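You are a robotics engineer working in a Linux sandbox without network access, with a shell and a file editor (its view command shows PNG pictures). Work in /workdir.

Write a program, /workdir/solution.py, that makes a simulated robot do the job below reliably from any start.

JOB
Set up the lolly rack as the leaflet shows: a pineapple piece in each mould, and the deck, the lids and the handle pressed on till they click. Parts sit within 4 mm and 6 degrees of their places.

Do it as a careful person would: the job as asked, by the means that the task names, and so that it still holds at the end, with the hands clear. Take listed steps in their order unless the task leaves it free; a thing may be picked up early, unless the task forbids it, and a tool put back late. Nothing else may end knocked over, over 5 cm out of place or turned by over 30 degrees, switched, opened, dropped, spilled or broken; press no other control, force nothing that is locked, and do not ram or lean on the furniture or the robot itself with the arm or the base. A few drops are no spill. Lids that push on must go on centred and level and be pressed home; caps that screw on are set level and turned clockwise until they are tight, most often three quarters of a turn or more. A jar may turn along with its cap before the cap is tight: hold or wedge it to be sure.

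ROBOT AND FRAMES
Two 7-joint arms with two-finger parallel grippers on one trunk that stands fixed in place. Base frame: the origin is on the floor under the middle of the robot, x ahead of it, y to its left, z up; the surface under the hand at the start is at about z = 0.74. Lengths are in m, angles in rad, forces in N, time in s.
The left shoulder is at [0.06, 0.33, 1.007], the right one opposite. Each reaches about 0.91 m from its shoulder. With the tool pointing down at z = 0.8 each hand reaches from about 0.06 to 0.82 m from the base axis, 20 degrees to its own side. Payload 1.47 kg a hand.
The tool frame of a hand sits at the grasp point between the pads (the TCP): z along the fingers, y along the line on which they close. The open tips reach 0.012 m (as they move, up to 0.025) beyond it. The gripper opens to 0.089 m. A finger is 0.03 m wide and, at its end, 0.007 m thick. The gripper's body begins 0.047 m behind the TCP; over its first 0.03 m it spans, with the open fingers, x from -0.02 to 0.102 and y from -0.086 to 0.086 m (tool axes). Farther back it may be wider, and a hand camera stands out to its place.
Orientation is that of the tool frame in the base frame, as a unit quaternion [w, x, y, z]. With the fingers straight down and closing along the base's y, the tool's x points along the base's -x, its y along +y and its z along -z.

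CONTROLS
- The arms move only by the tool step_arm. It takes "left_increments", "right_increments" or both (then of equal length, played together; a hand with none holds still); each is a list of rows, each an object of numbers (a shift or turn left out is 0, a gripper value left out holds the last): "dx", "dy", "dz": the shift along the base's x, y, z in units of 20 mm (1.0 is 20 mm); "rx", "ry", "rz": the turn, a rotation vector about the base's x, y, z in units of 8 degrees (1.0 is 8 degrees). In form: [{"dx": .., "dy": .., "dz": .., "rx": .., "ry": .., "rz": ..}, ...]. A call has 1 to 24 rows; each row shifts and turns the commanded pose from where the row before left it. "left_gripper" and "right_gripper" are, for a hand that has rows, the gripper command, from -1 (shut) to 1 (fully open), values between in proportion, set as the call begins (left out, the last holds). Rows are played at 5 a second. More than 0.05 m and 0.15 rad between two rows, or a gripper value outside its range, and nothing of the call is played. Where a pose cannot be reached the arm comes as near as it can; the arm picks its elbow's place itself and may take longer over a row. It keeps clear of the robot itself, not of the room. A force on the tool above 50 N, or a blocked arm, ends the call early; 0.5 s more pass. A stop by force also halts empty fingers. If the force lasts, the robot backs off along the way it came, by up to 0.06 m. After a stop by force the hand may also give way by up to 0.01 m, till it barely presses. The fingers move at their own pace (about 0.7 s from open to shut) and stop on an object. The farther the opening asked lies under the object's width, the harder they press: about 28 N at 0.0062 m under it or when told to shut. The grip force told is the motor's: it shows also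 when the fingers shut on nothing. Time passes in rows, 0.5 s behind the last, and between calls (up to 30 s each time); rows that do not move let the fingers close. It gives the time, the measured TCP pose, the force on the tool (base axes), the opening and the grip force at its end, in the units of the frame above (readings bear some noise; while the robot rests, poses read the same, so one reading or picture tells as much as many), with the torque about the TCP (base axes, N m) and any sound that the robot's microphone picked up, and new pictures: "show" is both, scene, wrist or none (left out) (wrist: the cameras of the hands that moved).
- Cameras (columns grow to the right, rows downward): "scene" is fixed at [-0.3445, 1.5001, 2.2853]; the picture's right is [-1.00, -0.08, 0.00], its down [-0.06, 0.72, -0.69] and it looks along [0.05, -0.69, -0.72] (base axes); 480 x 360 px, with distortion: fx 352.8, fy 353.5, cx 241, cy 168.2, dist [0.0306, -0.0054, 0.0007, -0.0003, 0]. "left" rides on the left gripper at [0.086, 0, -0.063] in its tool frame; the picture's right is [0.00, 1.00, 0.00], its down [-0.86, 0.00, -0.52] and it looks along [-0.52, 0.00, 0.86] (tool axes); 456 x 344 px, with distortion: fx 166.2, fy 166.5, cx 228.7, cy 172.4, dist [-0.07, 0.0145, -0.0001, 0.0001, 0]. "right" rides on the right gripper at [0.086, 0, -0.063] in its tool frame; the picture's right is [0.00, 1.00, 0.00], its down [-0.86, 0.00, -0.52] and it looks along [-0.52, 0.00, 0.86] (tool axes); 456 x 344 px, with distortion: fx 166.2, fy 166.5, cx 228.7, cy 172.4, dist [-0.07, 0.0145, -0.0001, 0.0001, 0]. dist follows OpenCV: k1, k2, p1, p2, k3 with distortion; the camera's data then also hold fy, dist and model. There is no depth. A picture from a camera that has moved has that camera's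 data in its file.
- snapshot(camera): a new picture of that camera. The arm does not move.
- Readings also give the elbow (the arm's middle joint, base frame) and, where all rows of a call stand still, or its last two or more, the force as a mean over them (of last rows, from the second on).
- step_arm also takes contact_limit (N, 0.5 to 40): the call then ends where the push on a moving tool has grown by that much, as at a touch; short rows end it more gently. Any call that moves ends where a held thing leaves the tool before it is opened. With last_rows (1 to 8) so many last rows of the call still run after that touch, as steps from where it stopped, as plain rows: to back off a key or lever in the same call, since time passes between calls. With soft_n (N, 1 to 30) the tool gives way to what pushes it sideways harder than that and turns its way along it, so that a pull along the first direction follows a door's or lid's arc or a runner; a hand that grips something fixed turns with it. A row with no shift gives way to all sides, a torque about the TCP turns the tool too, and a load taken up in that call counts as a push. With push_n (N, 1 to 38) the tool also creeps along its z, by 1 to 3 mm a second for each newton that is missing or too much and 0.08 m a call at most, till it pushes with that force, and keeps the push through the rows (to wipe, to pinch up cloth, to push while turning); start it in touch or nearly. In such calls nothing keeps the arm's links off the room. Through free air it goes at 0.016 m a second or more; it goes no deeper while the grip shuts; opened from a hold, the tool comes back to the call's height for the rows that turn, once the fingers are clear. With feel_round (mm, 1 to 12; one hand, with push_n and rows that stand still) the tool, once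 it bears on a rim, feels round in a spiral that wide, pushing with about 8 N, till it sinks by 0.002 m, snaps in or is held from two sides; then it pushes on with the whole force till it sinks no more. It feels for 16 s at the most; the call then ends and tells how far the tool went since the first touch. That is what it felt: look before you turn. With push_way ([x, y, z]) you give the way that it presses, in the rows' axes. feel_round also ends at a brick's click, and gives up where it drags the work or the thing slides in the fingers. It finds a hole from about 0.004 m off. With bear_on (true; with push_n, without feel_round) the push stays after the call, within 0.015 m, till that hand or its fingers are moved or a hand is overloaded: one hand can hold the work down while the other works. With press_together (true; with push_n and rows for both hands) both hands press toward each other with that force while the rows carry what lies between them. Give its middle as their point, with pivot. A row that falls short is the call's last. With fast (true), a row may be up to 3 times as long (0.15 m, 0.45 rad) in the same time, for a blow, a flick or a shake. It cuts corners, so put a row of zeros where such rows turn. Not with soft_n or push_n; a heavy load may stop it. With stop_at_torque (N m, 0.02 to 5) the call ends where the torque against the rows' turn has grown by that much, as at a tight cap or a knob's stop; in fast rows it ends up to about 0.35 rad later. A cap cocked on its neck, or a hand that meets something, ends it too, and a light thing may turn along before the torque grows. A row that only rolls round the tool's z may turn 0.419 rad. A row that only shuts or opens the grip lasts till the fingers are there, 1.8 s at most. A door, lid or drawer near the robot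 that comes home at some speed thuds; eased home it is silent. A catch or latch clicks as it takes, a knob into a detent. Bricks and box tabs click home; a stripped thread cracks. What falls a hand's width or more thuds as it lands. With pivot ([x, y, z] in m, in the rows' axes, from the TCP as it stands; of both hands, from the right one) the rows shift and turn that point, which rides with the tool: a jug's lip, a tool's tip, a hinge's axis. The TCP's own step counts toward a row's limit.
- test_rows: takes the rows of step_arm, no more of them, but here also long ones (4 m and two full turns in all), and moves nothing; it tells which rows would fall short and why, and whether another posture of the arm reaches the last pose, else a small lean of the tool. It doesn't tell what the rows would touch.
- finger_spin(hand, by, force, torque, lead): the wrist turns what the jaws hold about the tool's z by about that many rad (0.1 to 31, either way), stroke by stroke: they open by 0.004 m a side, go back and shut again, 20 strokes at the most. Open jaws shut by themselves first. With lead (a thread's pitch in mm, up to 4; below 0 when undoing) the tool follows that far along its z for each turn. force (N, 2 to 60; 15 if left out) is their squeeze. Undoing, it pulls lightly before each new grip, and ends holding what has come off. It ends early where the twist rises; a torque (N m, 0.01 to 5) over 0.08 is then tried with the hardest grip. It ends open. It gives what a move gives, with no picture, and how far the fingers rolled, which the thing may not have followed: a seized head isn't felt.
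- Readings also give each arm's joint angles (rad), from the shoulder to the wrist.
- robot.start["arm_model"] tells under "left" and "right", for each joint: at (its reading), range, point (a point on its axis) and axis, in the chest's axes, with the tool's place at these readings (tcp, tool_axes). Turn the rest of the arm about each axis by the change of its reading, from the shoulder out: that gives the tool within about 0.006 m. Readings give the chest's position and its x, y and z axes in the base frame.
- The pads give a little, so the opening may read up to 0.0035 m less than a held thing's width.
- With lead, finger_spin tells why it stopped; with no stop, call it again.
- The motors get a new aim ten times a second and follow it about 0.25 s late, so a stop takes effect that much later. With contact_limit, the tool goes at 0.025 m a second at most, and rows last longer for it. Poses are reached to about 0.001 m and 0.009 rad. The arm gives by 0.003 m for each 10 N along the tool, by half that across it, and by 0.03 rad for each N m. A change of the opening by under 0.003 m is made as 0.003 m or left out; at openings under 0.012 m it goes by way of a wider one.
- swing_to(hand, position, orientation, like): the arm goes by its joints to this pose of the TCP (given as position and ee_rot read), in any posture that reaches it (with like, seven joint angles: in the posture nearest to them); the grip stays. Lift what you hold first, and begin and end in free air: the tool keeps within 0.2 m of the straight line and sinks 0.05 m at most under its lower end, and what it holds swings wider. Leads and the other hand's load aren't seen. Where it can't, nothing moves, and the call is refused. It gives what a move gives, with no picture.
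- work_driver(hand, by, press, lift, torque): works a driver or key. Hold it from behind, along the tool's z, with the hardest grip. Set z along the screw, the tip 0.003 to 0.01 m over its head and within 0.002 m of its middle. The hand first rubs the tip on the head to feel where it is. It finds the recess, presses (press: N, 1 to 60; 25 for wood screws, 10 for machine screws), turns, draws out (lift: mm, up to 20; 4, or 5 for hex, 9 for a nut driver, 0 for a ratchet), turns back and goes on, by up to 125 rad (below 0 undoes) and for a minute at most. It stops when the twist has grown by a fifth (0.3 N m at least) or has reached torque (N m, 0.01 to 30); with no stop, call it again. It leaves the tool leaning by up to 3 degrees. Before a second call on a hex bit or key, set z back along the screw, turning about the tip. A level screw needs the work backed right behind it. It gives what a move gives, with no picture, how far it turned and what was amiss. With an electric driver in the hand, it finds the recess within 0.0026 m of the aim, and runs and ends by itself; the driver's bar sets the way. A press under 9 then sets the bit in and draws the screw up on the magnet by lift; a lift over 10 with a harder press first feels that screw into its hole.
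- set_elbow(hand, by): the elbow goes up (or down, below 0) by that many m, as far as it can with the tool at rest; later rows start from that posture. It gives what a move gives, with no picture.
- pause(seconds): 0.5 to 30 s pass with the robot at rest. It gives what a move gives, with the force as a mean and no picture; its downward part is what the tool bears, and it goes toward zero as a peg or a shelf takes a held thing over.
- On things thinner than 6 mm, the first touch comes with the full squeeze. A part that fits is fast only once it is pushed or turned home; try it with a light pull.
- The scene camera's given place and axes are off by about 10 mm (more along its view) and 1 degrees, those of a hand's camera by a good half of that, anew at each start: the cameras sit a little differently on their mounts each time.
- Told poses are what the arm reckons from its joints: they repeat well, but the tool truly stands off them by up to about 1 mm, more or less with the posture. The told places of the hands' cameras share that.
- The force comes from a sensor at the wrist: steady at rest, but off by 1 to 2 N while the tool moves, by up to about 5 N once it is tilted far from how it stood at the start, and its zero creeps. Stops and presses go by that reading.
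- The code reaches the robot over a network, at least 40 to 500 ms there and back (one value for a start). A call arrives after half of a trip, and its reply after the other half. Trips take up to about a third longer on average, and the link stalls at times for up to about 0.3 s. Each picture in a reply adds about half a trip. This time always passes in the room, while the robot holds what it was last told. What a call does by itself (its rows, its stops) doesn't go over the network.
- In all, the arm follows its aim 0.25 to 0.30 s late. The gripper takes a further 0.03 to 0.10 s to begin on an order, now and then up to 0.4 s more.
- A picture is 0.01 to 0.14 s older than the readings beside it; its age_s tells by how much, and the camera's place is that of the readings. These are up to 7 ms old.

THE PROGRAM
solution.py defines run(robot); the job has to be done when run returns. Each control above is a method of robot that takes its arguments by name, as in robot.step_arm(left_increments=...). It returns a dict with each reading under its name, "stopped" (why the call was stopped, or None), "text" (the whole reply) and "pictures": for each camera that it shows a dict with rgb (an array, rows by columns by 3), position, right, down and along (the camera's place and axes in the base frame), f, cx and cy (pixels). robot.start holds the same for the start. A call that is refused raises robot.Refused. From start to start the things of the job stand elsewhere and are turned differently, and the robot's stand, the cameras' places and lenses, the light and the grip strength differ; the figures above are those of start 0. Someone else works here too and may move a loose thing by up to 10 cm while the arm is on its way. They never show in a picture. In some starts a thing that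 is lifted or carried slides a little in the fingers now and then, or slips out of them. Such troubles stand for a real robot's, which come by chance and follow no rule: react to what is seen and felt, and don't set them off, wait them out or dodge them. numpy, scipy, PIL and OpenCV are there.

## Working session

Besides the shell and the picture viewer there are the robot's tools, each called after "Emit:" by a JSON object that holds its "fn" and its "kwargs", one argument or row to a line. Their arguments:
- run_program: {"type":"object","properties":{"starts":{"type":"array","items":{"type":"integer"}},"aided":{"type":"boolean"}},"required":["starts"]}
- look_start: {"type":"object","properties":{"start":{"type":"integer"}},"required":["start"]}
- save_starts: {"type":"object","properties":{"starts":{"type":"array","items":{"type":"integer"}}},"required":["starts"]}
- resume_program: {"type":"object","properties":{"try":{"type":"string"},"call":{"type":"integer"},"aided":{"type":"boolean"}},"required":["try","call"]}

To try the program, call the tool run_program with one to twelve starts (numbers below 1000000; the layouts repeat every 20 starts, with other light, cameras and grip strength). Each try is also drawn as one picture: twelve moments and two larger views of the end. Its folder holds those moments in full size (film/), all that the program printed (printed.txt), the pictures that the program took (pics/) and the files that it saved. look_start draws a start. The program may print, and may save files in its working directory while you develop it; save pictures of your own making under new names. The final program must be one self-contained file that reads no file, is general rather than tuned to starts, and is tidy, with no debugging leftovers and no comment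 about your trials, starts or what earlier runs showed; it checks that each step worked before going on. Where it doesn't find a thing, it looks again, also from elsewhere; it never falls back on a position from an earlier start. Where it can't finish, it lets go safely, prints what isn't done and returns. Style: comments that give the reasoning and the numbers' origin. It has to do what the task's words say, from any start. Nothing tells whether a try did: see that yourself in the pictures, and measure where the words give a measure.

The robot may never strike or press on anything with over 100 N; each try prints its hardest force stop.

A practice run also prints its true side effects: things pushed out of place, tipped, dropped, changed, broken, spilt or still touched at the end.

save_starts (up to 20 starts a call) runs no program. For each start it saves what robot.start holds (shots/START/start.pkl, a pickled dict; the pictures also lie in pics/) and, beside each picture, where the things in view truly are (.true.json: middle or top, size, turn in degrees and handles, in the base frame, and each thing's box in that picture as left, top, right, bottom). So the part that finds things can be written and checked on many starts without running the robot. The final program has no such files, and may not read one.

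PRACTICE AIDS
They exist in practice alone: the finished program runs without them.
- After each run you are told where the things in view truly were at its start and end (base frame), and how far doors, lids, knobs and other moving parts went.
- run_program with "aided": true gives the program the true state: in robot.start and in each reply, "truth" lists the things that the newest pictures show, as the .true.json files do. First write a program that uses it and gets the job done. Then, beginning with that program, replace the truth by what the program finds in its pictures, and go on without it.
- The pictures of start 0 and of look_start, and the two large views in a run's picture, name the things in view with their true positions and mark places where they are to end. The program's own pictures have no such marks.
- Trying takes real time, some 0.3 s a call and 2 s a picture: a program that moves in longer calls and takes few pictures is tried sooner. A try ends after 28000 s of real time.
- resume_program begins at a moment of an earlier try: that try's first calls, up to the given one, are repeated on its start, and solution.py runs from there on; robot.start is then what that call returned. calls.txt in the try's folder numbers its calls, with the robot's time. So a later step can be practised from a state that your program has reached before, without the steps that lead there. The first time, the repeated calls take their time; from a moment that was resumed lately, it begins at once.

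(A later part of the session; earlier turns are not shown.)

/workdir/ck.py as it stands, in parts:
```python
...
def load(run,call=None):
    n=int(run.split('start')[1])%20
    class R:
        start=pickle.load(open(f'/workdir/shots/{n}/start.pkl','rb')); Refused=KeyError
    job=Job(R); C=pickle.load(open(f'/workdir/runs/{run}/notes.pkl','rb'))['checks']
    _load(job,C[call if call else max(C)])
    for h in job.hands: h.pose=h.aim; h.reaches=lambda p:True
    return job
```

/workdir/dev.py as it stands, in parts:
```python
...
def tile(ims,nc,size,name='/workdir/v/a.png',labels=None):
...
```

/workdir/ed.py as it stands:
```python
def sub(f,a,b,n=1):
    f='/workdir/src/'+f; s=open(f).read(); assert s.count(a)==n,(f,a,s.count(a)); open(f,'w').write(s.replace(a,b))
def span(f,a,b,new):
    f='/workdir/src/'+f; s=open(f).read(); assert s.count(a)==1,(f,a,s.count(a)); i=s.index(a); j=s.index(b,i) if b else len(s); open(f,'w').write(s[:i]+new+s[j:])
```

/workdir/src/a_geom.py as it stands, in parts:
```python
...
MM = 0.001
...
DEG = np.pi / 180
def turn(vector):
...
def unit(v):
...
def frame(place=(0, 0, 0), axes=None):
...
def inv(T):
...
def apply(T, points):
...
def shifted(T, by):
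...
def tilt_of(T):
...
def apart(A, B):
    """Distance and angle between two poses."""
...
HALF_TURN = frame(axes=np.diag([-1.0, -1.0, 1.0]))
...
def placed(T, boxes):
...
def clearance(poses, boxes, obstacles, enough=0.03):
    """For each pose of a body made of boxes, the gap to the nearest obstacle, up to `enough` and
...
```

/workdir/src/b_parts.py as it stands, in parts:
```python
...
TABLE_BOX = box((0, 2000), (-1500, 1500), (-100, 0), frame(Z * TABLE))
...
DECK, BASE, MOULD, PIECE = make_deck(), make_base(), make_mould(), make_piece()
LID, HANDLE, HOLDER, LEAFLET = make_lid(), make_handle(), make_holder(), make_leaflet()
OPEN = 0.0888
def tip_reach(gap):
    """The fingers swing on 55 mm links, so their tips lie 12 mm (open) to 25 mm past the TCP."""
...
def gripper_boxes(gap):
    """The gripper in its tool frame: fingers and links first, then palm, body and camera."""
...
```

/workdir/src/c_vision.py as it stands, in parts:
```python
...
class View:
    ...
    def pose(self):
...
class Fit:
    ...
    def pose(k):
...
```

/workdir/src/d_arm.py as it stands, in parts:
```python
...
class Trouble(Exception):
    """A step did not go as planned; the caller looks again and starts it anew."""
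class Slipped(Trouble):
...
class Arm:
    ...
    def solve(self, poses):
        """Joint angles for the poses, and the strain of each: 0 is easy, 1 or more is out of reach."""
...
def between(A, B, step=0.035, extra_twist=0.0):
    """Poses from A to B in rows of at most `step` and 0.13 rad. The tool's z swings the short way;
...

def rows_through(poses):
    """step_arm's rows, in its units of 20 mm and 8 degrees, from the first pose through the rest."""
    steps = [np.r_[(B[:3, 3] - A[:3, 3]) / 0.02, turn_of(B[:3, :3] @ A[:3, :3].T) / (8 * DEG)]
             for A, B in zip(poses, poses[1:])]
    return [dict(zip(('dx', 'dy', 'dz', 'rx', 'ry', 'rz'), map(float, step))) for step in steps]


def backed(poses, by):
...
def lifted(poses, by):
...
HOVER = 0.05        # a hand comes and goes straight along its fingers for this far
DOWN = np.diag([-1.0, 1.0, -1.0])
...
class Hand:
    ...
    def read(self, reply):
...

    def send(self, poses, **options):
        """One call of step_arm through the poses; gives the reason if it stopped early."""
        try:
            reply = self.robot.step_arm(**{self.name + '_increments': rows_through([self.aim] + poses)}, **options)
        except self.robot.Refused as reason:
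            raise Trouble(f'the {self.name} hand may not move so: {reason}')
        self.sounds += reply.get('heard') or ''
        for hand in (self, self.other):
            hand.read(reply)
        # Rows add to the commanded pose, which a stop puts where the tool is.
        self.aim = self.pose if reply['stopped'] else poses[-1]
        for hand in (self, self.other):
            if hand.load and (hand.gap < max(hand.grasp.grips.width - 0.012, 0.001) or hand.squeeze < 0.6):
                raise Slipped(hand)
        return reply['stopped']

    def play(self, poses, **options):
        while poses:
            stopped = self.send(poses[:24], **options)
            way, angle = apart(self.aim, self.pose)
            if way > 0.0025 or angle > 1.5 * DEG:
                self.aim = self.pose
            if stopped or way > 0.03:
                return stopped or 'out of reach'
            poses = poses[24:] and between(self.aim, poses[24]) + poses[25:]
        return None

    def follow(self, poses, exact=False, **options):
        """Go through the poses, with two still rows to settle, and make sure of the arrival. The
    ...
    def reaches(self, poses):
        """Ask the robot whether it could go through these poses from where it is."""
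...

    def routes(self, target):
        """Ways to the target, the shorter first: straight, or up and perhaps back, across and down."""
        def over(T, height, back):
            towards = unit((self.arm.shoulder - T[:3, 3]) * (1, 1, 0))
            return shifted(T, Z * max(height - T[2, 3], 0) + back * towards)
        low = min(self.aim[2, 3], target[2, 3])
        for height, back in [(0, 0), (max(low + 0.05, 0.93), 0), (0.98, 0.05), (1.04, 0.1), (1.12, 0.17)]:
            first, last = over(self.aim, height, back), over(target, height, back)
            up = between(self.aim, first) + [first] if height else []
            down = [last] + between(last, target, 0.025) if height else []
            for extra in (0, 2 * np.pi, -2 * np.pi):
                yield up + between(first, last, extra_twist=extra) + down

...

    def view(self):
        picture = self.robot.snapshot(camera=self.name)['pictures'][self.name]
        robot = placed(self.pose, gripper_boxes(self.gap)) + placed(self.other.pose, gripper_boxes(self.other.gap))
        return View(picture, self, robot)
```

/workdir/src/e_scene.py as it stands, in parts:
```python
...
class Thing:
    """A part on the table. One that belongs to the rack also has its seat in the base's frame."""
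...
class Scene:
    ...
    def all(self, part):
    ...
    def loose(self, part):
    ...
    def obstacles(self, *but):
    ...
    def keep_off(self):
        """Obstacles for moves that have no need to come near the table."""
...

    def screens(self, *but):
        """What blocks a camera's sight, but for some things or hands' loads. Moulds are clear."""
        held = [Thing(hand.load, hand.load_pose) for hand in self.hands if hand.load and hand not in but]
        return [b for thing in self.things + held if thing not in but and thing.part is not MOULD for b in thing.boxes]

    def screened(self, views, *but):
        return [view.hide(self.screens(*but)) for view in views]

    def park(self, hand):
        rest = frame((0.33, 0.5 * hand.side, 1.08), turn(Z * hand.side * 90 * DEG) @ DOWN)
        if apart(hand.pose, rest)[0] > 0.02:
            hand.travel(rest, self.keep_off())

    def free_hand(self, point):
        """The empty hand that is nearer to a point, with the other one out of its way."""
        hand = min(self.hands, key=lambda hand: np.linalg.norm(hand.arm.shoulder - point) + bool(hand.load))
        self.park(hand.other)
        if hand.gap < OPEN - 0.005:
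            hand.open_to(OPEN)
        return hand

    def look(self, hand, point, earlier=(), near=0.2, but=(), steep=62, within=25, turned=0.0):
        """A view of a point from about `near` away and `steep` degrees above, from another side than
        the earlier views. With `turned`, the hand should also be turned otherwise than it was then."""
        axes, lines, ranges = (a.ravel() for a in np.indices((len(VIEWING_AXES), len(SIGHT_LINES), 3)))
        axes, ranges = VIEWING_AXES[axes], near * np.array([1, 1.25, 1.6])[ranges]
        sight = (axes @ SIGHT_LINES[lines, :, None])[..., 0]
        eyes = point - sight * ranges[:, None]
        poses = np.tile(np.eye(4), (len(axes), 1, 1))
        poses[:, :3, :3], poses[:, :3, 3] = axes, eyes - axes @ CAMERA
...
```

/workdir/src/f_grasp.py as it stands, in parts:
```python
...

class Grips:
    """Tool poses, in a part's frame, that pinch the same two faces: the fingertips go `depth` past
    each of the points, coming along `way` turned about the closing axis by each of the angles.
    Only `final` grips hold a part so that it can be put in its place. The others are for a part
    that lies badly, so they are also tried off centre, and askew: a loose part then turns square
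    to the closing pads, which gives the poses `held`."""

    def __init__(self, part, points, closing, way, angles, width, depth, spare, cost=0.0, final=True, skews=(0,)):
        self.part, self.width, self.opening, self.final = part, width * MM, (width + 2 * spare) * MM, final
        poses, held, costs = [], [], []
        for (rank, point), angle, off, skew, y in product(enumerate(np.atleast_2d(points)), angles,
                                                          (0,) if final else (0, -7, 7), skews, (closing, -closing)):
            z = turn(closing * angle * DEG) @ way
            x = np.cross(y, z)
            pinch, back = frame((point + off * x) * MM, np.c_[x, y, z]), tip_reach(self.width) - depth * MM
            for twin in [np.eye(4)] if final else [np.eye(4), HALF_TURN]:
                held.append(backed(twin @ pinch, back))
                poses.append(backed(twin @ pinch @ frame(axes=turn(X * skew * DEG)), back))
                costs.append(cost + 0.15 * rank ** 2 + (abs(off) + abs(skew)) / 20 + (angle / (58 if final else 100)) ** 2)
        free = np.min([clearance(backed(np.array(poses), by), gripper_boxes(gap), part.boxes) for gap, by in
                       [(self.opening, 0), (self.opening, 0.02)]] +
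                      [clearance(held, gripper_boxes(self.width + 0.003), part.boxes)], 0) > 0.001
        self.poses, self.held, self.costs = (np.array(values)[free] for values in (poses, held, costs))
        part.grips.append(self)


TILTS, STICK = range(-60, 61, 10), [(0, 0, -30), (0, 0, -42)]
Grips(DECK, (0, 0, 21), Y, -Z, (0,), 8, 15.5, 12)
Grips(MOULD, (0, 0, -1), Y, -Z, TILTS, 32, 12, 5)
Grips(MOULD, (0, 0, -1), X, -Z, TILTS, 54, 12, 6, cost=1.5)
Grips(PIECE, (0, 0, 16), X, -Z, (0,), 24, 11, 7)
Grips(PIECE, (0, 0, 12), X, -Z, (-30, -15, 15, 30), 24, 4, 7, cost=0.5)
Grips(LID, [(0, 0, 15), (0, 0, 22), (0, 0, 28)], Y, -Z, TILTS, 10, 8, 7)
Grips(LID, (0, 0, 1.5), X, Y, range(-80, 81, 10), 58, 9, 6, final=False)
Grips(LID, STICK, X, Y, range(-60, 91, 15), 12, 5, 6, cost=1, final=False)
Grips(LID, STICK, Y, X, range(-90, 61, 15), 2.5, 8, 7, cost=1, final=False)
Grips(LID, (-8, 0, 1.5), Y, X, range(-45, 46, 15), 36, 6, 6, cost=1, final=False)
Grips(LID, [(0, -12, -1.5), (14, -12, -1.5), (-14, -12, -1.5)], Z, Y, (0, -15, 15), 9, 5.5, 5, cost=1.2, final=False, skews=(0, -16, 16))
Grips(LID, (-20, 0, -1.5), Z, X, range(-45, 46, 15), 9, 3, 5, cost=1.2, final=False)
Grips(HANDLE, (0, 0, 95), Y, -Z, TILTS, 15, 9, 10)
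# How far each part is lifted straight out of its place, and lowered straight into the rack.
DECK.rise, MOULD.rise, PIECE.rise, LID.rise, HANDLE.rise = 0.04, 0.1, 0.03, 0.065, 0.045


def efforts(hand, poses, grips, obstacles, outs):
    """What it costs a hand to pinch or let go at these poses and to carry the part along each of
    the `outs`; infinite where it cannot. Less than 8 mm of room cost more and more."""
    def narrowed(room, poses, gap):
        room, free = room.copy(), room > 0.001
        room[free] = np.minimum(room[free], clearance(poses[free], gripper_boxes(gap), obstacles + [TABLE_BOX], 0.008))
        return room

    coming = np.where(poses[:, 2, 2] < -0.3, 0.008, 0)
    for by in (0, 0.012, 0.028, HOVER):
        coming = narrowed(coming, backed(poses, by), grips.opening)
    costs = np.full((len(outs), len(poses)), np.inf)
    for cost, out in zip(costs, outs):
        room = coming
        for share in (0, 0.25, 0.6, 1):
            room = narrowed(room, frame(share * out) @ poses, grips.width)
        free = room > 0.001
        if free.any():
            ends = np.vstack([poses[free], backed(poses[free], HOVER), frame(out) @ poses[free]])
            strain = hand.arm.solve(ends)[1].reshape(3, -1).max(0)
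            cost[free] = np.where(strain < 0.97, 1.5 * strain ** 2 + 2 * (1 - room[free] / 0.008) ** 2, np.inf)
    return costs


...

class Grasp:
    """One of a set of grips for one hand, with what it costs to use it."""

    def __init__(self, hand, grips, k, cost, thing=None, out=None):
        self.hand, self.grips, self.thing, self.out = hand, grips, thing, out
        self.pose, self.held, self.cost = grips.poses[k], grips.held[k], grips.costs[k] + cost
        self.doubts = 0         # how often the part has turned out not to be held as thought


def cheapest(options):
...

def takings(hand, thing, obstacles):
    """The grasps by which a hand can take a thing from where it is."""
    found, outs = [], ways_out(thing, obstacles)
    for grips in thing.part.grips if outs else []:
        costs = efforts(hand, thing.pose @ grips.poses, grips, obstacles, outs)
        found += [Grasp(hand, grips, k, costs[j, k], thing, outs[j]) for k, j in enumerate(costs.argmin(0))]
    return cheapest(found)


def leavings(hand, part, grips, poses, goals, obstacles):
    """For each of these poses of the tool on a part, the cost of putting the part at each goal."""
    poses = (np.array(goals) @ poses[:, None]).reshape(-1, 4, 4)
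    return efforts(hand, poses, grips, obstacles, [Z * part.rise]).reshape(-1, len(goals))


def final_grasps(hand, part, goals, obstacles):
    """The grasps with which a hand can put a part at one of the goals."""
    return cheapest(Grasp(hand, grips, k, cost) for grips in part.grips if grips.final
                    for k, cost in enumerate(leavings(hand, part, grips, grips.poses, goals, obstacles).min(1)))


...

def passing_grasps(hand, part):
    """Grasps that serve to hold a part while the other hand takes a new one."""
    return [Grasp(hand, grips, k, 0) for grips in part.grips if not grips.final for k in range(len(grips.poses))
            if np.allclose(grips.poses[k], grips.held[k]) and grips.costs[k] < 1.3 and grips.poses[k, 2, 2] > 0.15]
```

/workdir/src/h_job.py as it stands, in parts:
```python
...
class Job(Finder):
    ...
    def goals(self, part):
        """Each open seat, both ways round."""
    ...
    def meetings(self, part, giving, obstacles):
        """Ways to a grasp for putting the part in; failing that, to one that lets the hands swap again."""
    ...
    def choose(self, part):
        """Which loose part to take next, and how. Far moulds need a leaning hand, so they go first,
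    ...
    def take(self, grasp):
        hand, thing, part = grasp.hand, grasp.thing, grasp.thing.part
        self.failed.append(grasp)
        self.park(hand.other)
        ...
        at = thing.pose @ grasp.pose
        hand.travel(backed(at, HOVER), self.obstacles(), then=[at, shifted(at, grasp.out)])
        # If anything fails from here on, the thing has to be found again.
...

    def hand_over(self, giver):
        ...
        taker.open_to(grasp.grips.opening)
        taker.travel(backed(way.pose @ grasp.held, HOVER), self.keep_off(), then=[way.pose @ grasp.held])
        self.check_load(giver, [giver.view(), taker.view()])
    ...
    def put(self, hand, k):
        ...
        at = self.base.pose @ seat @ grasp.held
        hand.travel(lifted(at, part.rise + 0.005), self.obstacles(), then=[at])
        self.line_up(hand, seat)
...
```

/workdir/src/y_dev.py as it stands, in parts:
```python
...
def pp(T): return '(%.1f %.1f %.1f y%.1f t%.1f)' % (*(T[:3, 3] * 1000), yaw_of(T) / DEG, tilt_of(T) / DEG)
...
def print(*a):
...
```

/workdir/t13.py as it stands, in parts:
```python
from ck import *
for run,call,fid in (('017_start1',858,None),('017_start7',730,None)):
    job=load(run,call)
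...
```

```bash
cd /workdir && rm -rf src_bak5 && cp -r src src_bak5 && cat > p1.py <<'E'
from ed import *
# ---- routes
sub('d_arm.py','''def rows_through(poses):''','''def through(corners, step=0.025):
    """Poses along straight lines; a still row at each corner keeps the arm from cutting it."""
    return [T for A, B in zip(corners, corners[1:]) if not np.allclose(A, B) for T in between(A, B, step) + [B]]


def rows_through(poses):''')
span('d_arm.py','    def routes(self, target):','    def view(self):','''    def routes(self, target, obstacles):
        """Free ways to the target, the shorter first: straight, or up and perhaps back, across and down."""
        ends, boxes = np.array([self.aim, target]), self.boxes()
        # What an end lies within is judged apart, so that it does not excuse meeting anything else.
        within = [clearance(ends, boxes, [obstacle]).min() < 0 for obstacle in obstacles]
        groups = [[obstacle for obstacle, kind in zip(obstacles, within) if kind == wanted] for wanted in (True, False)]
        at_ends = [clearance(ends, boxes, group) - 0.002 for group in groups]

        def free(poses):
            """20 mm of room are kept, but for the last bit at an end that has less."""
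            away = np.linalg.norm(np.array(poses)[:, None, :3, 3] - ends[:, :3, 3], axis=-1)
            return all((clearance(poses, boxes, group) >= np.minimum((room + 0.1 * away).min(1), 0.02)).all()
                       for group, room in zip(groups, at_ends))

        def climb(T, height, back):
            towards = unit((self.arm.shoulder - T[:3, 3]) * (1, 1, 0))
            for corner in (T, lifted(T, 0.05), backed(T, 0.06), backed(T, 0.12)):
                corners = [T, corner, shifted(corner, Z * max(height - corner[2, 3], 0) + back * towards)]
                if free([T] + through(corners, 0.01)):
                    return corners
            return None

        low, high = np.sort(ends[:, 2, 3])
        for height, back in [(0, 0), (max(low + 0.05, 0.93), 0), (0.98, 0.05), (high + 0.06, 0), (1.04, 0.1), (1.12, 0.17)]:
            up, down = climb(self.aim, height, back), climb(target, height, back)
            for extra in (0, 2 * np.pi, -2 * np.pi) if up and down else ():
                if free(between(up[-1], down[-1], 0.015, extra)):
                    yield through(up, 0.035) + between(up[-1], down[-1], 0.035, extra) + down[-1:] + through(down[::-1])

    def route(self, target, obstacles, then=()):
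        """A way to the target that is free and in reach, also for the poses that are to follow."""
        for poses in self.routes(target, list(obstacles) + [TABLE_BOX] + placed(self.other.pose, self.other.boxes())):
            twist = np.unwrap(np.r_[self.joints[6], self.arm.solve(poses)[0][:, 6]])
            if np.abs(twist[1:]).max() < 3.3 and abs(twist[-1]) < np.pi and self.reaches(poses + list(then)):
                return poses
        return None

    def unwind(self):
        """In rows the shoulder's first and third joints drift against each other till one is at its
        end. A swing on the spot, in free air, brings the easy posture back."""
        easy = self.arm.solve([self.pose])[0][0]
        if np.abs(easy - self.joints).max() > 0.9:
            x, y, z, w = Rotation.from_matrix(self.pose[:3, :3]).as_quat().tolist()
            self.call(self.robot.swing_to, hand=self.name, position=self.pose[:3, 3].tolist(), orientation=[w, x, y, z], like=easy.tolist())
            self.aim = self.pose

''')
span('d_arm.py','    def send(self, poses, **options):','    def play(self','''    def call(self, control, **arguments):
        try:
            reply = control(**arguments)
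        except self.robot.Refused as reason:
            raise Trouble(f'the {self.name} hand may not move so: {reason}')
        self.sounds += reply.get('heard') or ''
        for hand in (self, self.other):
            hand.read(reply)
        return reply['stopped']

    def send(self, poses, **options):
        """One call of step_arm through the poses; gives the reason if it stopped early."""
        stopped = self.call(self.robot.step_arm, **{self.name + '_increments': rows_through([self.aim] + poses)}, **options)
        # Rows add to the commanded pose, which a stop puts where the tool is.
        self.aim = self.pose if stopped else poses[-1]
        for hand in (self, self.other):
            if hand.load and (hand.gap < max(hand.grasp.grips.width - 0.012, 0.001) or hand.squeeze < 0.6):
                raise Slipped(hand)
        return stopped

''')
span('e_scene.py','    def screens(self, *but):','    def screened(','''    def screens(self, *but):
        """What blocks or blurs a camera's sight, but for some things or hands' loads."""
        held = [Thing(hand.load, hand.load_pose) for hand in self.hands if hand.load and hand not in but]
        return [b for thing in self.things + held if thing not in but for b in thing.boxes]

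''')
span('e_scene.py','    def park(self, hand):','    def free_hand(','''    def park(self, hand):
        rest = frame((0.33, 0.5 * hand.side, 1.08), turn(Z * hand.side * 90 * DEG) @ DOWN)
        if apart(hand.pose, rest)[0] > 0.02:
            hand.follow(self.way(hand, rest, self.keep_off()))
            hand.unwind()

    @staticmethod
    def way(hand, target, obstacles, then=()):
        poses = hand.route(target, obstacles, then)
        if poses is None:
            raise Trouble(f'the {hand.name} hand finds no free way')
        return poses

    def travel(self, hand, target, obstacles, then=()):
        """Go to a pose; where no way leads there from here, start afresh from the parking place."""
        poses = hand.route(target, obstacles, then)
        if poses is None:
            self.park(hand)
        hand.follow(poses or self.way(hand, target, obstacles, then))

''')
sub('h_job.py',"hand.travel(backed(at, HOVER), self.obstacles()","self.travel(hand, backed(at, HOVER), self.obstacles()")
sub('h_job.py',"taker.travel(backed(","self.travel(taker, backed(")
sub('h_job.py',"hand.travel(lifted(at","self.travel(hand, lifted(at")
E
python p1.py && cat > t16.py <<'E'
from ck import *
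import sys
def st(job):
    for h in job.hands:
        h.joints=h.arm.solve([h.pose])[0][0]; h.gap=h.grasp.grips.width if h.grasp else OPEN
for run,call in (('017_start0',None),('017_start4',None),('017_start9',None),('017_start11',None),('017_start13',None),('017_start15',None)):
    job=load(run,call);st(job)
    hand=next(h for h in job.hands if h.load);part=hand.load
    costs=leavings(hand,part,hand.grasp.grips,hand.grasp.held[None],job.goals(part),job.obstacles())[0]
    at=job.goals(part)[costs.argmin()]@hand.grasp.held;t=time.time()
    r=hand.route(lifted(at,part.rise+.005),job.obstacles())
    print(run,hand.name,pp(hand.pose),costs,r and len(r),r and 'maxz %.2f strain %.2f'%(max(p[2,3] for p in r),hand.arm.solve(r)[1].max()),'%.1fs'%(time.time()-t))
for run,call in (('017_start3',None),('017_start5',None)):
    job=load(run,call);st(job)
    hand=next(h for h in job.hands if h.load);part=hand.load
    ms=job.meetings(part,hand.grasp,job.obstacles());t=time.time()
    print(run,hand.name,pp(hand.pose),pp(hand.load_pose),len(ms),[(lambda r:r and len(r))(hand.route(w.pose@hand.grasp.held,job.obstacles())) for w in ms[:4]],'%.1fs'%(time.time()-t), clearance(hand.pose,hand.boxes(),job.obstacles())*1000)
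job=load('017_start3',510);st(job);g=job.choose(LID);at=g.thing.pose@g.pose;g.hand.gap=g.grips.opening
print(pp(at),(lambda r:r and len(r))(g.hand.route(backed(at,HOVER),job.obstacles())))
E
python t16.py
```

```text
017_start0 left (655.6 -75.2 898.3 y94.2 t149.7) [0. 0.] 20 maxz 1.02 strain 0.64 0.1s
017_start4 right (745.7 -204.8 897.7 y91.6 t140.0) [0.3 inf] 21 maxz 1.01 strain 0.62 0.1s
017_start9 right (708.9 -127.7 895.2 y95.2 t130.2) [0.2 inf] 22 maxz 1.00 strain 0.48 0.1s
017_start11 left (589.8 -94.7 900.4 y89.8 t160.1) [0. 0.] 19 maxz 1.02 strain 0.54 0.1s
017_start13 right (603.3 -148.9 900.2 y90.4 t160.0) [ 0. inf] 19 maxz 1.02 strain 0.09 0.1s
017_start15 right (651.3 -219.0 900.6 y92.2 t160.2) [ 0. inf] 20 maxz 1.02 strain 0.20 0.1s
017_start3 right (593.2 -250.6 824.0 y7.8 t147.7) (640.6 -244.3 787.6 y-82.2 t117.7) 12 [None, None, None, None] 0.4s [13.8]
017_start5 right (628.9 -120.4 848.1 y8.8 t149.0) (681.3 -112.2 814.3 y98.9 t119.0) 12 [None, None, None, None] 0.4s [2.7]
(672.6 -293.0 772.8 y7.9 t172.4) 21
```

```bash
cd /workdir && cat > p2.py <<'E'
from ed import *
span('f_grasp.py','class Grips:','TILTS, STICK','''class Grips:
    """Tool poses, in a part's frame, that pinch the part where it is `width` wide. A loose part
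    turns square to the closing pads, which gives the poses `held`. With a FINAL grip the part can be
    put in its place, with a FIRM one passed to the other hand, with a WEAK one only laid down again."""

    def __init__(self, part, kind, width, opening, poses, held, costs):
        self.part, self.kind, self.width, self.opening = part, kind, width, opening
        self.poses, self.held, self.costs = poses, held, costs


FINAL, FIRM, WEAK = 'final', 'firm', 'weak'


def add_grips(part, kind, points, closing, way, angles, width, depth, spare, cost=0.0, skews=(0,)):
    """Grips on two faces (sizes in mm): the fingertips go `depth` past each of the points, coming
    along `way` turned about the closing axis by each of the angles. Those for a part that lies
    badly are also tried off centre, from its other side, and askew."""
    width, opening, poses, held, costs = width * MM, (width + 2 * spare) * MM, [], [], []
    for (rank, point), angle, off, skew, y in product(enumerate(np.atleast_2d(points)), angles,
                                                      (0,) if kind is FINAL else (0, -7, 7), skews, (closing, -closing)):
        z = turn(closing * angle * DEG) @ way
        x = np.cross(y, z)
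        pinch, back = frame((point + off * x) * MM, np.c_[x, y, z]), tip_reach(width) - depth * MM
        for twin in [np.eye(4)] if kind is FINAL else [np.eye(4), HALF_TURN]:
            held.append(backed(twin @ pinch, back))
            poses.append(backed(twin @ pinch @ frame(axes=turn(X * skew * DEG)), back))
            costs.append(cost + 0.15 * rank ** 2 + (abs(off) + abs(skew)) / 20 + (angle / (58 if kind is FINAL else 100)) ** 2)
    free = np.min([clearance(backed(np.array(poses), by), gripper_boxes(opening), part.boxes) for by in (0, 0.02)] +
                  [clearance(held, gripper_boxes(width + 0.003), part.boxes)], 0) > 0.001
    part.grips.append(Grips(part, kind, width, opening, *(np.array(values)[free] for values in (poses, held, costs))))


''')
span('f_grasp.py','TILTS, STICK','# How far each part','''TILTS, STICK = range(-60, 61, 10), [(0, 0, -30), (0, 0, -42)]
add_grips(DECK, FINAL, (0, 0, 21), Y, -Z, (0,), 8, 15.5, 12)
add_grips(MOULD, FINAL, (0, 0, -1), Y, -Z, TILTS, 32, 12, 5)
add_grips(MOULD, FINAL, (0, 0, -1), X, -Z, TILTS, 54, 12, 6, cost=1.5)
add_grips(PIECE, FINAL, (0, 0, 16), X, -Z, (0,), 24, 11, 7)
add_grips(PIECE, FINAL, (0, 0, 12), X, -Z, (-30, -15, 15, 30), 24, 4, 7, cost=0.5)
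add_grips(LID, FINAL, [(0, 0, 15), (0, 0, 22), (0, 0, 28)], Y, -Z, TILTS, 10, 8, 7)
add_grips(LID, FIRM, (0, 0, 1.5), X, Y, range(-80, 81, 10), 58, 9, 6)
add_grips(LID, WEAK, STICK, X, Y, range(-60, 91, 15), 12, 5, 6, cost=1)
add_grips(LID, FIRM, STICK, Y, X, range(-90, 61, 15), 2.5, 8, 7, cost=1)
add_grips(LID, FIRM, (-8, 0, 1.5), Y, X, range(-45, 46, 15), 36, 6, 6, cost=1)
add_grips(LID, FIRM, [(0, -12, -1.5), (14, -12, -1.5), (-14, -12, -1.5)], Z, Y, (0, -15, 15), 9, 5.5, 5, cost=1.2, skews=(0, -16, 16))
add_grips(LID, FIRM, (-20, 0, -1.5), Z, X, range(-45, 46, 15), 9, 3, 5, cost=1.2)
add_grips(HANDLE, FINAL, (0, 0, 95), Y, -Z, TILTS, 15, 9, 10)
add_grips(HANDLE, FIRM, [(68, 0, 95), (-68, 0, 95)], Z, Y, (0,), 7.2, 3, 10, skews=(0, -16, 16))
''')
span('f_grasp.py','def efforts(','class Grasp:','''def coming_room(poses, opening, obstacles):
    """The room, up to 8 mm, that the open gripper has on its way in. It has to come from above."""
    room = np.where(poses[:, 2, 2] < -0.3, 0.008, -1)
    for by in (0, 0.012, 0.028, HOVER):
        some = room > -0.01
        room[some] = np.minimum(room[some], clearance(backed(poses[some], by), gripper_boxes(opening), obstacles + [TABLE_BOX], 0.008))
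    return room


def efforts(hand, poses, grips, obstacles, outs):
    """What it costs a hand to pinch or let go at these poses and to carry the part along each of
    the `outs` and on upwards; infinite where it cannot. Less than 8 mm of room cost more and more."""
    coming, costs = coming_room(poses, grips.opening, obstacles), np.full((len(outs), len(poses)), np.inf)
    for cost, out in zip(costs, outs):
        room = coming.copy()
        for shift in (0 * out, 0.25 * out, 0.6 * out, out, out + 0.04 * Z):
            free = room > 0.001
            room[free] = np.minimum(room[free], clearance(frame(shift) @ poses[free], gripper_boxes(grips.width), obstacles, 0.008))
        free = room > 0.001
        if free.any():
            ends = np.vstack([poses[free], backed(poses[free], HOVER), frame(out) @ poses[free]])
            strain = hand.arm.solve(ends)[1].reshape(3, -1).max(0)
            cost[free] = np.where(strain < 0.97, 1.5 * strain ** 2 + 2 * (1 - room[free] / 0.008) ** 2, np.inf)
    return costs


def ways_out(thing, obstacles):
    """Straight up if nothing lies over the thing, or if it stands in a hole (and so within another
    thing's box); else the slanting ways that bring it out from under what is over it."""
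    def free(out):
        shifts = np.vstack([np.linspace(0 * out, out, 9), np.linspace(out, out + 0.08 * Z, 9)])
        room = clearance([shifted(thing.pose, shift) for shift in shifts], thing.part.boxes, obstacles)
        return room.min() > min(room[0], 0.004) - 0.002

    up = Z * thing.part.rise
    if free(up) or tilt_of(thing.pose) < 10 * DEG and clearance(thing.pose, thing.part.boxes, obstacles) < -0.005:
        return [up]
    slants = (turn(Z * yaw * DEG) @ turn(X * lean * DEG) @ Z * length
              for lean, length in ((35, 0.065), (60, 0.06), (75, 0.07)) for yaw in range(0, 360, 30))
    return [out for out in slants if free(out)]


def makeshift_grips(hand, thing, obstacles):
    """For a thing that lies where none of its grips can get at it: random pinches are bred till the
    pads meet it at nearly opposite points, well within their rims, with the hand free and in reach."""
    chance, points = np.random.default_rng(len(obstacles)), apply(thing.pose, thing.part.points)

    def judge(tips, axes):
        local = (points - tips[:, None]) @ axes

        def touches(margin):
            under = (np.abs(local[..., 0]) < 0.016 - margin) & (np.abs(local[..., 2] + 0.015) < 0.015 - margin)
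            sides = [np.where(under, side * local[..., 1], -1).argmax(1) for side in (-1, 1)]
            return local[np.arange(len(tips)), sides[0]], local[np.arange(len(tips)), sides[1]], under.any(1)
        (a, b, any_touch), (low, high, _) = touches(0.003), touches(-0.002)
        widths, outer = b[:, 1] - a[:, 1], high[:, 1] - low[:, 1]
        # Rubber pads hold where the line between the touches is within 20 degrees of their own.
        faults = np.maximum(np.hypot(*(b - a).T[::2]) - 0.35 * widths - 0.002, 0) + np.maximum(outer - widths - 0.003, 0)
        poses = np.tile(np.eye(4), (len(tips), 1, 1))
        poses[:, :3, :3] = axes
        poses[:, :3, 3] = tips + axes[..., 1] * (low + high)[:, 1:2] / 2 - axes[..., 2] * tip_reach(np.minimum(widths, OPEN))[:, None]
        openings, room = 0.004 * np.ceil(outer / 0.004 + 1.5), np.full(len(tips), -1.0)
        for opening in np.unique(openings[any_touch & (openings <= OPEN) & (widths > 0.002)]):
            some = any_touch & (openings == opening) & (widths > 0.002)
            own = np.min([clearance(backed(poses[some], by), gripper_boxes(opening), thing.boxes) for by in (0, 0.012, 0.028)], 0)
            room[some] = np.minimum(coming_room(poses[some], opening, obstacles), 0.005 + 3 * np.minimum(own, 0))
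        strain = np.maximum(hand.arm.solve(poses)[1], hand.arm.solve(backed(poses, HOVER))[1])
        return faults - room + 0.05 * np.maximum(strain - 0.8, 0), faults, poses, widths, openings

    tips = chance.choice(points, 2400) + chance.normal(size=(2400, 3)) * 0.005
    axes = Rotation.from_quat(chance.normal(size=(2400, 4))).as_matrix()
    axes[axes[:, 2, 2] > 0] *= (1, -1, -1)
    cost = judge(tips, axes)[0]
    for k in range(30):
        keep = np.argsort(cost)[:400 if k < 10 else 100]
        tips, axes, cost = tips[keep], axes[keep], cost[keep]
        step = chance.normal(size=(len(cost), 6)) * 0.94 ** k
        new_tips, new_axes = tips + 0.003 * step[:, :3], turn(0.1 * step[:, 3:]) @ axes
        new_cost = judge(new_tips, new_axes)[0]
        better = new_cost < cost
        tips[better], axes[better], cost[better] = new_tips[better], new_axes[better], new_cost[better]
    return [Grips(thing.part, WEAK, width, opening, inv(thing.pose) @ pose[None], inv(thing.pose) @ pose[None], [2.0])
            for cost, fault, pose, width, opening in zip(*judge(tips, axes)) if cost < 0 and fault < 0.0005]


''')
span('f_grasp.py','def takings(','def leavings(','''def takings(hand, thing, obstacles, choice):
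    """The grasps, out of a choice of grips, by which a hand can take a thing from where it is."""
    found, outs = [], ways_out(thing, obstacles)
    for grips in choice if outs else []:
        costs = efforts(hand, thing.pose @ grips.poses, grips, obstacles, outs)
        found += [Grasp(hand, grips, k, costs[j, k], thing, outs[j]) for k, j in enumerate(costs.argmin(0))]
    return cheapest(found)


''')
sub('f_grasp.py','for grips in part.grips if grips.final','for grips in part.grips if grips.kind is FINAL')
span('f_grasp.py','\n\ndef passing_grasps(',None,'')
E
python p2.py && cat > t17.py <<'E'
from ck import *
for run,call in (('017_start1',858),('017_start7',730),('017_start3',510),('017_start5',521)):
    C=pickle.load(open(f'runs/{run}/notes.pkl','rb'))['checks'];call=max(c for c in C if c<=call)
    job=load(run,call)
    for th in job.loose(LID):
        ob=job.obstacles(th); outs=ways_out(th,ob)
        print(run,pp(th.pose),'outs',len(outs),(outs[0]*1000).round() if outs else '')
        for h in job.hands:
            t=takings(h,th,ob,LID.grips); print('  ',h.name,len(t),[(LID.grips.index(g.grips),round(g.cost,1)) for g in t[:4]])
            if len(t)<20 and h.name=='right':
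                t0=time.time();G=makeshift_grips(h,th,ob);t=takings(h,th,ob,G)
                print('     makeshift',len(G),len(t),'%.0fs'%(time.time()-t0),[(round(g.cost,1),round(g.grips.width*1000),int(180-tilt_of(th.pose@g.pose)/DEG),(apply(g.pose,Z*.018)*1000).round().tolist(),g.pose[:3,1].round(1).tolist()) for g in t[:3]])
E
python t17.py
```

```text
017_start1 (791.9 -173.2 764.4 y54.3 t122.8) outs 1 [ 0.  0. 65.]
   left 0 []
   right 0 []
     makeshift 0 0 6s []
017_start1 (610.9 -220.6 772.0 y-117.4 t63.8) outs 1 [ 0.  0. 65.]
   left 0 []
   right 0 []
     makeshift 55 47 7s [(np.float64(2.0), 45, 6, [-4.0, 8.0, 1.0], [0.7, -0.1, -0.7]), (np.float64(2.0), 17, 48, [20.0, 16.0, -8.0], [-0.1, -0.6, -0.8]), (np.float64(2.0), 4, 39, [27.0, 20.0, -1.0], [-0.1, -0.3, -1.0])]
017_start7 (605.0 -192.5 763.1 y-45.2 t93.4) outs 1 [ 0.  0. 65.]
   left 0 []
   right 0 []
     makeshift 69 52 8s [(np.float64(2.0), 14, 7, [6.0, 1.0, -54.0], [-0.9, 0.0, -0.4]), (np.float64(2.0), 61, 17, [3.0, -6.0, -18.0], [0.4, 0.3, -0.9]), (np.float64(2.0), 3, 59, [-8.0, -2.0, -57.0], [0.2, 0.9, -0.4])]
017_start3 (669.7 -293.5 761.4 y-82.0 t117.6) outs 14 [ 32. -19.  53.]
   left 0 []
   right 2 [(1, np.float64(1.8)), (1, np.float64(2.3))]
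     makeshift 53 26 13s [(np.float64(2.1), 58, 6, [1.0, -10.0, 9.0], [1.0, 0.2, -0.0]), (np.float64(2.2), 54, 17, [-2.0, -9.0, 19.0], [1.0, 0.3, 0.1]), (np.float64(2.2), 56, 6, [2.0, -11.0, 6.0], [0.9, 0.0, -0.3])]
017_start3 (377.0 -394.7 757.1 y-106.8 t112.0) outs 1 [ 0.  0. 65.]
   left 15 [(1, np.float64(1.7)), (1, np.float64(1.7)), (5, np.float64(1.7)), (5, np.float64(1.7))]
   right 52 [(1, np.float64(0.1)), (1, np.float64(0.1)), (1, np.float64(0.4)), (1, np.float64(0.4))]
017_start3 (391.4 -278.9 758.1 y82.5 t98.8) outs 1 [ 0.  0. 65.]
   left 85 [(1, np.float64(0.4)), (1, np.float64(0.4)), (1, np.float64(0.5)), (1, np.float64(0.5))]
   right 69 [(1, np.float64(0.0)), (1, np.float64(0.0)), (1, np.float64(0.4)), (1, np.float64(0.4))]
017_start5 (719.0 -111.8 761.2 y98.7 t117.8) outs 14 [ 32. -19.  53.]
   left 0 []
   right 0 []
     makeshift 31 5 10s [(np.float64(3.1), 54, 4, [-1.0, 16.0, 3.0], [-1.0, -0.1, -0.1]), (np.float64(3.2), 56, 4, [-1.0, 11.0, 1.0], [-1.0, -0.1, -0.1]), (np.float64(3.4), 56, 6, [-2.0, 12.0, 6.0], [-1.0, -0.2, -0.2])]
017_start5 (542.5 -41.0 798.5 y-113.0 t6.7) outs 1 [ 0.  0. 65.]
   left 42 [(0, np.float64(0.0)), (0, np.float64(0.0)), (0, np.float64(0.1)), (0, np.float64(0.1))]
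   right 38 [(0, np.float64(0.0)), (0, np.float64(0.0)), (0, np.float64(0.1)), (0, np.float64(0.1))]
017_start5 (441.6 -45.0 758.1 y73.7 t98.1) outs 1 [ 0.  0. 65.]
   left 130 [(1, np.float64(0.2)), (1, np.float64(0.3)), (1, np.float64(0.3)), (1, np.float64(0.4))]
   right 134 [(1, np.float64(0.0)), (1, np.float64(0.2)), (1, np.float64(0.3)), (1, np.float64(0.3))]
```

```bash
cd /workdir && ls -t | head -8 && wc -l src/*.py && grep -n "def \|^class " src/f_grasp.py && grep -n "\.final\|passing_grasps\|\.travel(" src/*.py
```

```text
t17.py
p2.py
t16.py
p1.py
src_bak5
t15.py
t14.py
  171 src/a_geom.py
  181 src/b_parts.py
  370 src/c_vision.py
  280 src/d_arm.py
  130 src/e_scene.py
  212 src/f_grasp.py
  163 src/g_find.py
  248 src/h_job.py
  113 src/y_dev.py
 1868 total
7:class Grips:
12:    def __init__(self, part, kind, width, opening, poses, held, costs):
20:def add_grips(part, kind, points, closing, way, angles, width, depth, spare, cost=0.0, skews=(0,)):
58:def coming_room(poses, opening, obstacles):
67:def efforts(hand, poses, grips, obstacles, outs):
84:def ways_out(thing, obstacles):
87:    def free(out):
100:def makeshift_grips(hand, thing, obstacles):
105:    def judge(tips, axes):
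108:        def touches(margin):
143:class Grasp:
146:    def __init__(self, hand, grips, k, cost, thing=None, out=None):
152:def cheapest(options):
156:def takings(hand, thing, obstacles, choice):
165:def leavings(hand, part, grips, poses, goals, obstacles):
171:def final_grasps(hand, part, goals, obstacles):
177:class Meeting:
178:    def __init__(self, grasp, pose, cost):
186:def meetings(part, giving, takings, over, obstacles):
src/h_job.py:38:                meetings(part, giving, passing_grasps(taker, part), over, around_it))
src/h_job.py:54:                for grips in {grasp.grips for grasp in grasps if grasp.grips.final}:
src/h_job.py:60:                        options += [(grasp.cost + way.cost + (2.5 if way.grasp.grips.final else 6), grasp)
src/h_job.py:75:        self.travel(hand, backed(at, HOVER), self.obstacles(), then=[at, shifted(at, grasp.out)])
src/h_job.py:110:        self.travel(taker, backed(way.pose @ grasp.held, HOVER), self.keep_off(), then=[way.pose @ grasp.held])
src/h_job.py:162:        self.travel(hand, lifted(at, part.rise + 0.005), self.obstacles(), then=[at])
src/h_job.py:201:        if hand.grasp.grips.final and np.isfinite(costs.min()):
```

```bash
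cd /workdir && cat > p3.py <<'E'
from ed import *
span('f_grasp.py','def makeshift_grips(','class Grasp:','''def pinches(points, tips, axes):
    """What pads with their tips at these places would pinch of a cloud of points: the two touches in
    the tool's axes, and by how much they fail to hold. Rubber holds where the line between the
    touches is within 20 degrees of the pads' own, and the touches are not on a slope at a pad's rim."""
    local, rows = (points - tips[:, None]) @ axes, np.arange(len(tips))
    inside = np.minimum(0.016 - np.abs(local[..., 0]), 0.015 - np.abs(local[..., 2] + 0.015))      # a pad is 32 x 30 mm
    a, b, low, high = (local[rows, np.where(inside > margin, side * local[..., 1], -1).argmax(1)]
                       for margin in (0.005, -0.002) for side in (-1, 1))
    faults = np.maximum(np.hypot(*(b - a).T[::2]) - 0.35 * (b - a)[:, 1] - 0.002, 0)
    faults += np.maximum((high - low - b + a)[:, 1] - 0.004, 0) + (inside.max(1) <= 0.005) + ((b - a)[:, 1] < 0.002)
    return low, high, faults


def makeshift_grips(hand, thing, obstacles):
    """For a thing that lies where none of its grips can get at it: random pinches are bred till they
    hold, if possible near the thing's middle, with the hand free and in reach."""
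    chance, points = np.random.default_rng(len(obstacles)), apply(thing.pose, thing.part.points)

    def judge(tips, axes):
        low, high, faults = pinches(points, tips, axes)
        widths = np.clip((high - low)[:, 1], 0, OPEN)
        poses = np.tile(np.eye(4), (len(tips), 1, 1))
        poses[:, :3, :3] = axes
        poses[:, :3, 3] = tips + axes[..., 1] * (low + high)[:, 1:2] / 2 - axes[..., 2] * tip_reach(widths)[:, None]
        openings, room = 0.004 * np.ceil(widths / 0.004 + 1.5), np.full(len(tips), -1.0)
        for opening in np.unique(openings[(faults < 0.03) & (openings < OPEN)]):
            some = (faults < 0.03) & (openings == opening)
            own = np.min([clearance(backed(poses[some], by), gripper_boxes(opening), thing.boxes) for by in (0, 0.012, 0.028)], 0)
            room[some] = np.minimum(coming_room(poses[some], opening, obstacles), 0.005 + 3 * np.minimum(own, 0))
        strain = np.maximum(hand.arm.solve(poses)[1], hand.arm.solve(backed(poses, HOVER))[1])
        levers = np.linalg.norm(tips + (axes @ (low + high)[..., None])[..., 0] / 2 - points.mean(0), axis=1)
        return 3 * faults - room + 0.05 * np.maximum(strain - 0.8, 0) + 0.05 * levers, faults, levers, poses, widths, openings

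    tips = chance.choice(points, 3000) + chance.normal(size=(3000, 3)) * 0.005
    axes = Rotation.from_quat(chance.normal(size=(3000, 4))).as_matrix()
    axes[axes[:, 2, 2] > 0] *= (1, -1, -1)
    cost = judge(tips, axes)[0]
    for k in range(40):
        keep = np.argsort(cost)[:500 if k < 12 else 100]
        tips, axes, cost = tips[keep], axes[keep], cost[keep]
        step = chance.normal(size=(len(cost), 6)) * 0.95 ** k
        new_tips, new_axes = tips + 0.003 * step[:, :3], turn(0.1 * step[:, 3:]) @ axes
        new_cost = judge(new_tips, new_axes)[0]
        better = new_cost < cost
        tips[better], axes[better], cost[better] = new_tips[better], new_axes[better], new_cost[better]
    return [Grips(thing.part, WEAK, width, opening, [inv(thing.pose) @ pose], [inv(thing.pose) @ pose], [1.5 + 30 * lever])
            for cost, fault, lever, pose, width, opening in zip(*judge(tips, axes)) if cost < 0.002 and fault < 0.0005]


''')
sub('f_grasp.py','self.poses, self.held, self.costs = poses, held, costs','self.poses, self.held, self.costs = np.array(poses), np.array(held), np.array(costs)')
E
python p3.py && cat > t17.py <<'E'
from ck import *
def say(th,t): return [(round(float(g.cost),1),round(g.grips.width*1000),int(180-tilt_of(th.pose@g.pose)/DEG),(apply(g.pose,Z*.018)*1000).round().tolist(),g.pose[:3,1].round(1).tolist()) for g in t[:2]]
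for run,call in (('017_start1',858),('017_start7',730),('017_start3',510),('017_start5',521)):
    C=pickle.load(open(f'runs/{run}/notes.pkl','rb'))['checks'];call=max(c for c in C if c<=call)
    job=load(run,call);h=job.right
    for th in job.loose(LID):
        ob=job.obstacles(th);t=takings(h,th,ob,LID.grips)
        if len(t)>10: continue
        print(run,pp(th.pose),len(t),'without handle',say(th,takings(h,th,job.obstacles(th,*job.all(HANDLE)),LID.grips)))
        t0=time.time();G=makeshift_grips(h,th,ob);t=takings(h,th,ob,G)
        print('     makeshift',len(G),len(t),'%.0fs'%(time.time()-t0),say(th,t))
E
python t17.py
```

```text
017_start1 (791.9 -173.2 764.4 y54.3 t122.8) 0 without handle [(1.3, 9, 54, [-24.0, 1.0, -2.0], [0.0, 0.0, 1.0]), (1.7, 9, 54, [-22.0, 8.0, -2.0], [0.0, 0.0, 1.0])]
     makeshift 3 1 6s [(4.9, 62, 11, [-6.0, 6.0, -18.0], [-0.7, 0.0, 0.7])]
017_start1 (610.9 -220.6 772.0 y-117.4 t63.8) 0 without handle []
     makeshift 57 40 7s [(1.8, 51, 10, [-2.0, -0.0, 1.0], [0.7, -0.2, -0.7]), (1.8, 49, 35, [5.0, 10.0, 4.0], [0.9, -0.0, -0.3])]
017_start7 (605.0 -192.5 763.1 y-45.2 t93.4) 0 without handle [(2.8, 9, 15, [8.0, -15.0, -2.0], [0.0, 0.0, -1.0]), (2.8, 9, 15, [8.0, -15.0, -2.0], [0.0, 0.0, 1.0])]
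     makeshift 74 54 7s [(2.1, 62, 12, [2.0, 0.0, -18.0], [0.3, 0.3, -0.9]), (2.2, 58, 16, [-10.0, -6.0, -23.0], [-0.0, 0.3, -0.9])]
017_start3 (669.7 -293.5 761.4 y-82.0 t117.6) 2 without handle [(0.2, 58, 2, [0.0, 5.0, 4.0], [1.0, 0.0, 0.0]), (0.2, 58, 7, [0.0, 5.0, 3.0], [1.0, 0.0, 0.0])]
     makeshift 58 26 11s [(1.9, 59, 5, [1.0, -2.0, 4.0], [1.0, 0.2, -0.2]), (2.4, 49, 20, [-9.0, -12.0, 19.0], [0.9, 0.2, 0.3])]
017_start5 (719.0 -111.8 761.2 y98.7 t117.8) 0 without handle [(0.8, 58, 12, [0.0, -4.0, 5.0], [-1.0, 0.0, 0.0]), (0.9, 58, 12, [0.0, 0.0, 11.0], [-1.0, 0.0, 0.0])]
     makeshift 26 4 9s [(3.1, 60, 11, [-1.0, 9.0, 7.0], [-1.0, -0.2, 0.1]), (3.1, 60, 13, [-4.0, 10.0, 9.0], [-0.9, -0.3, -0.1])]
```

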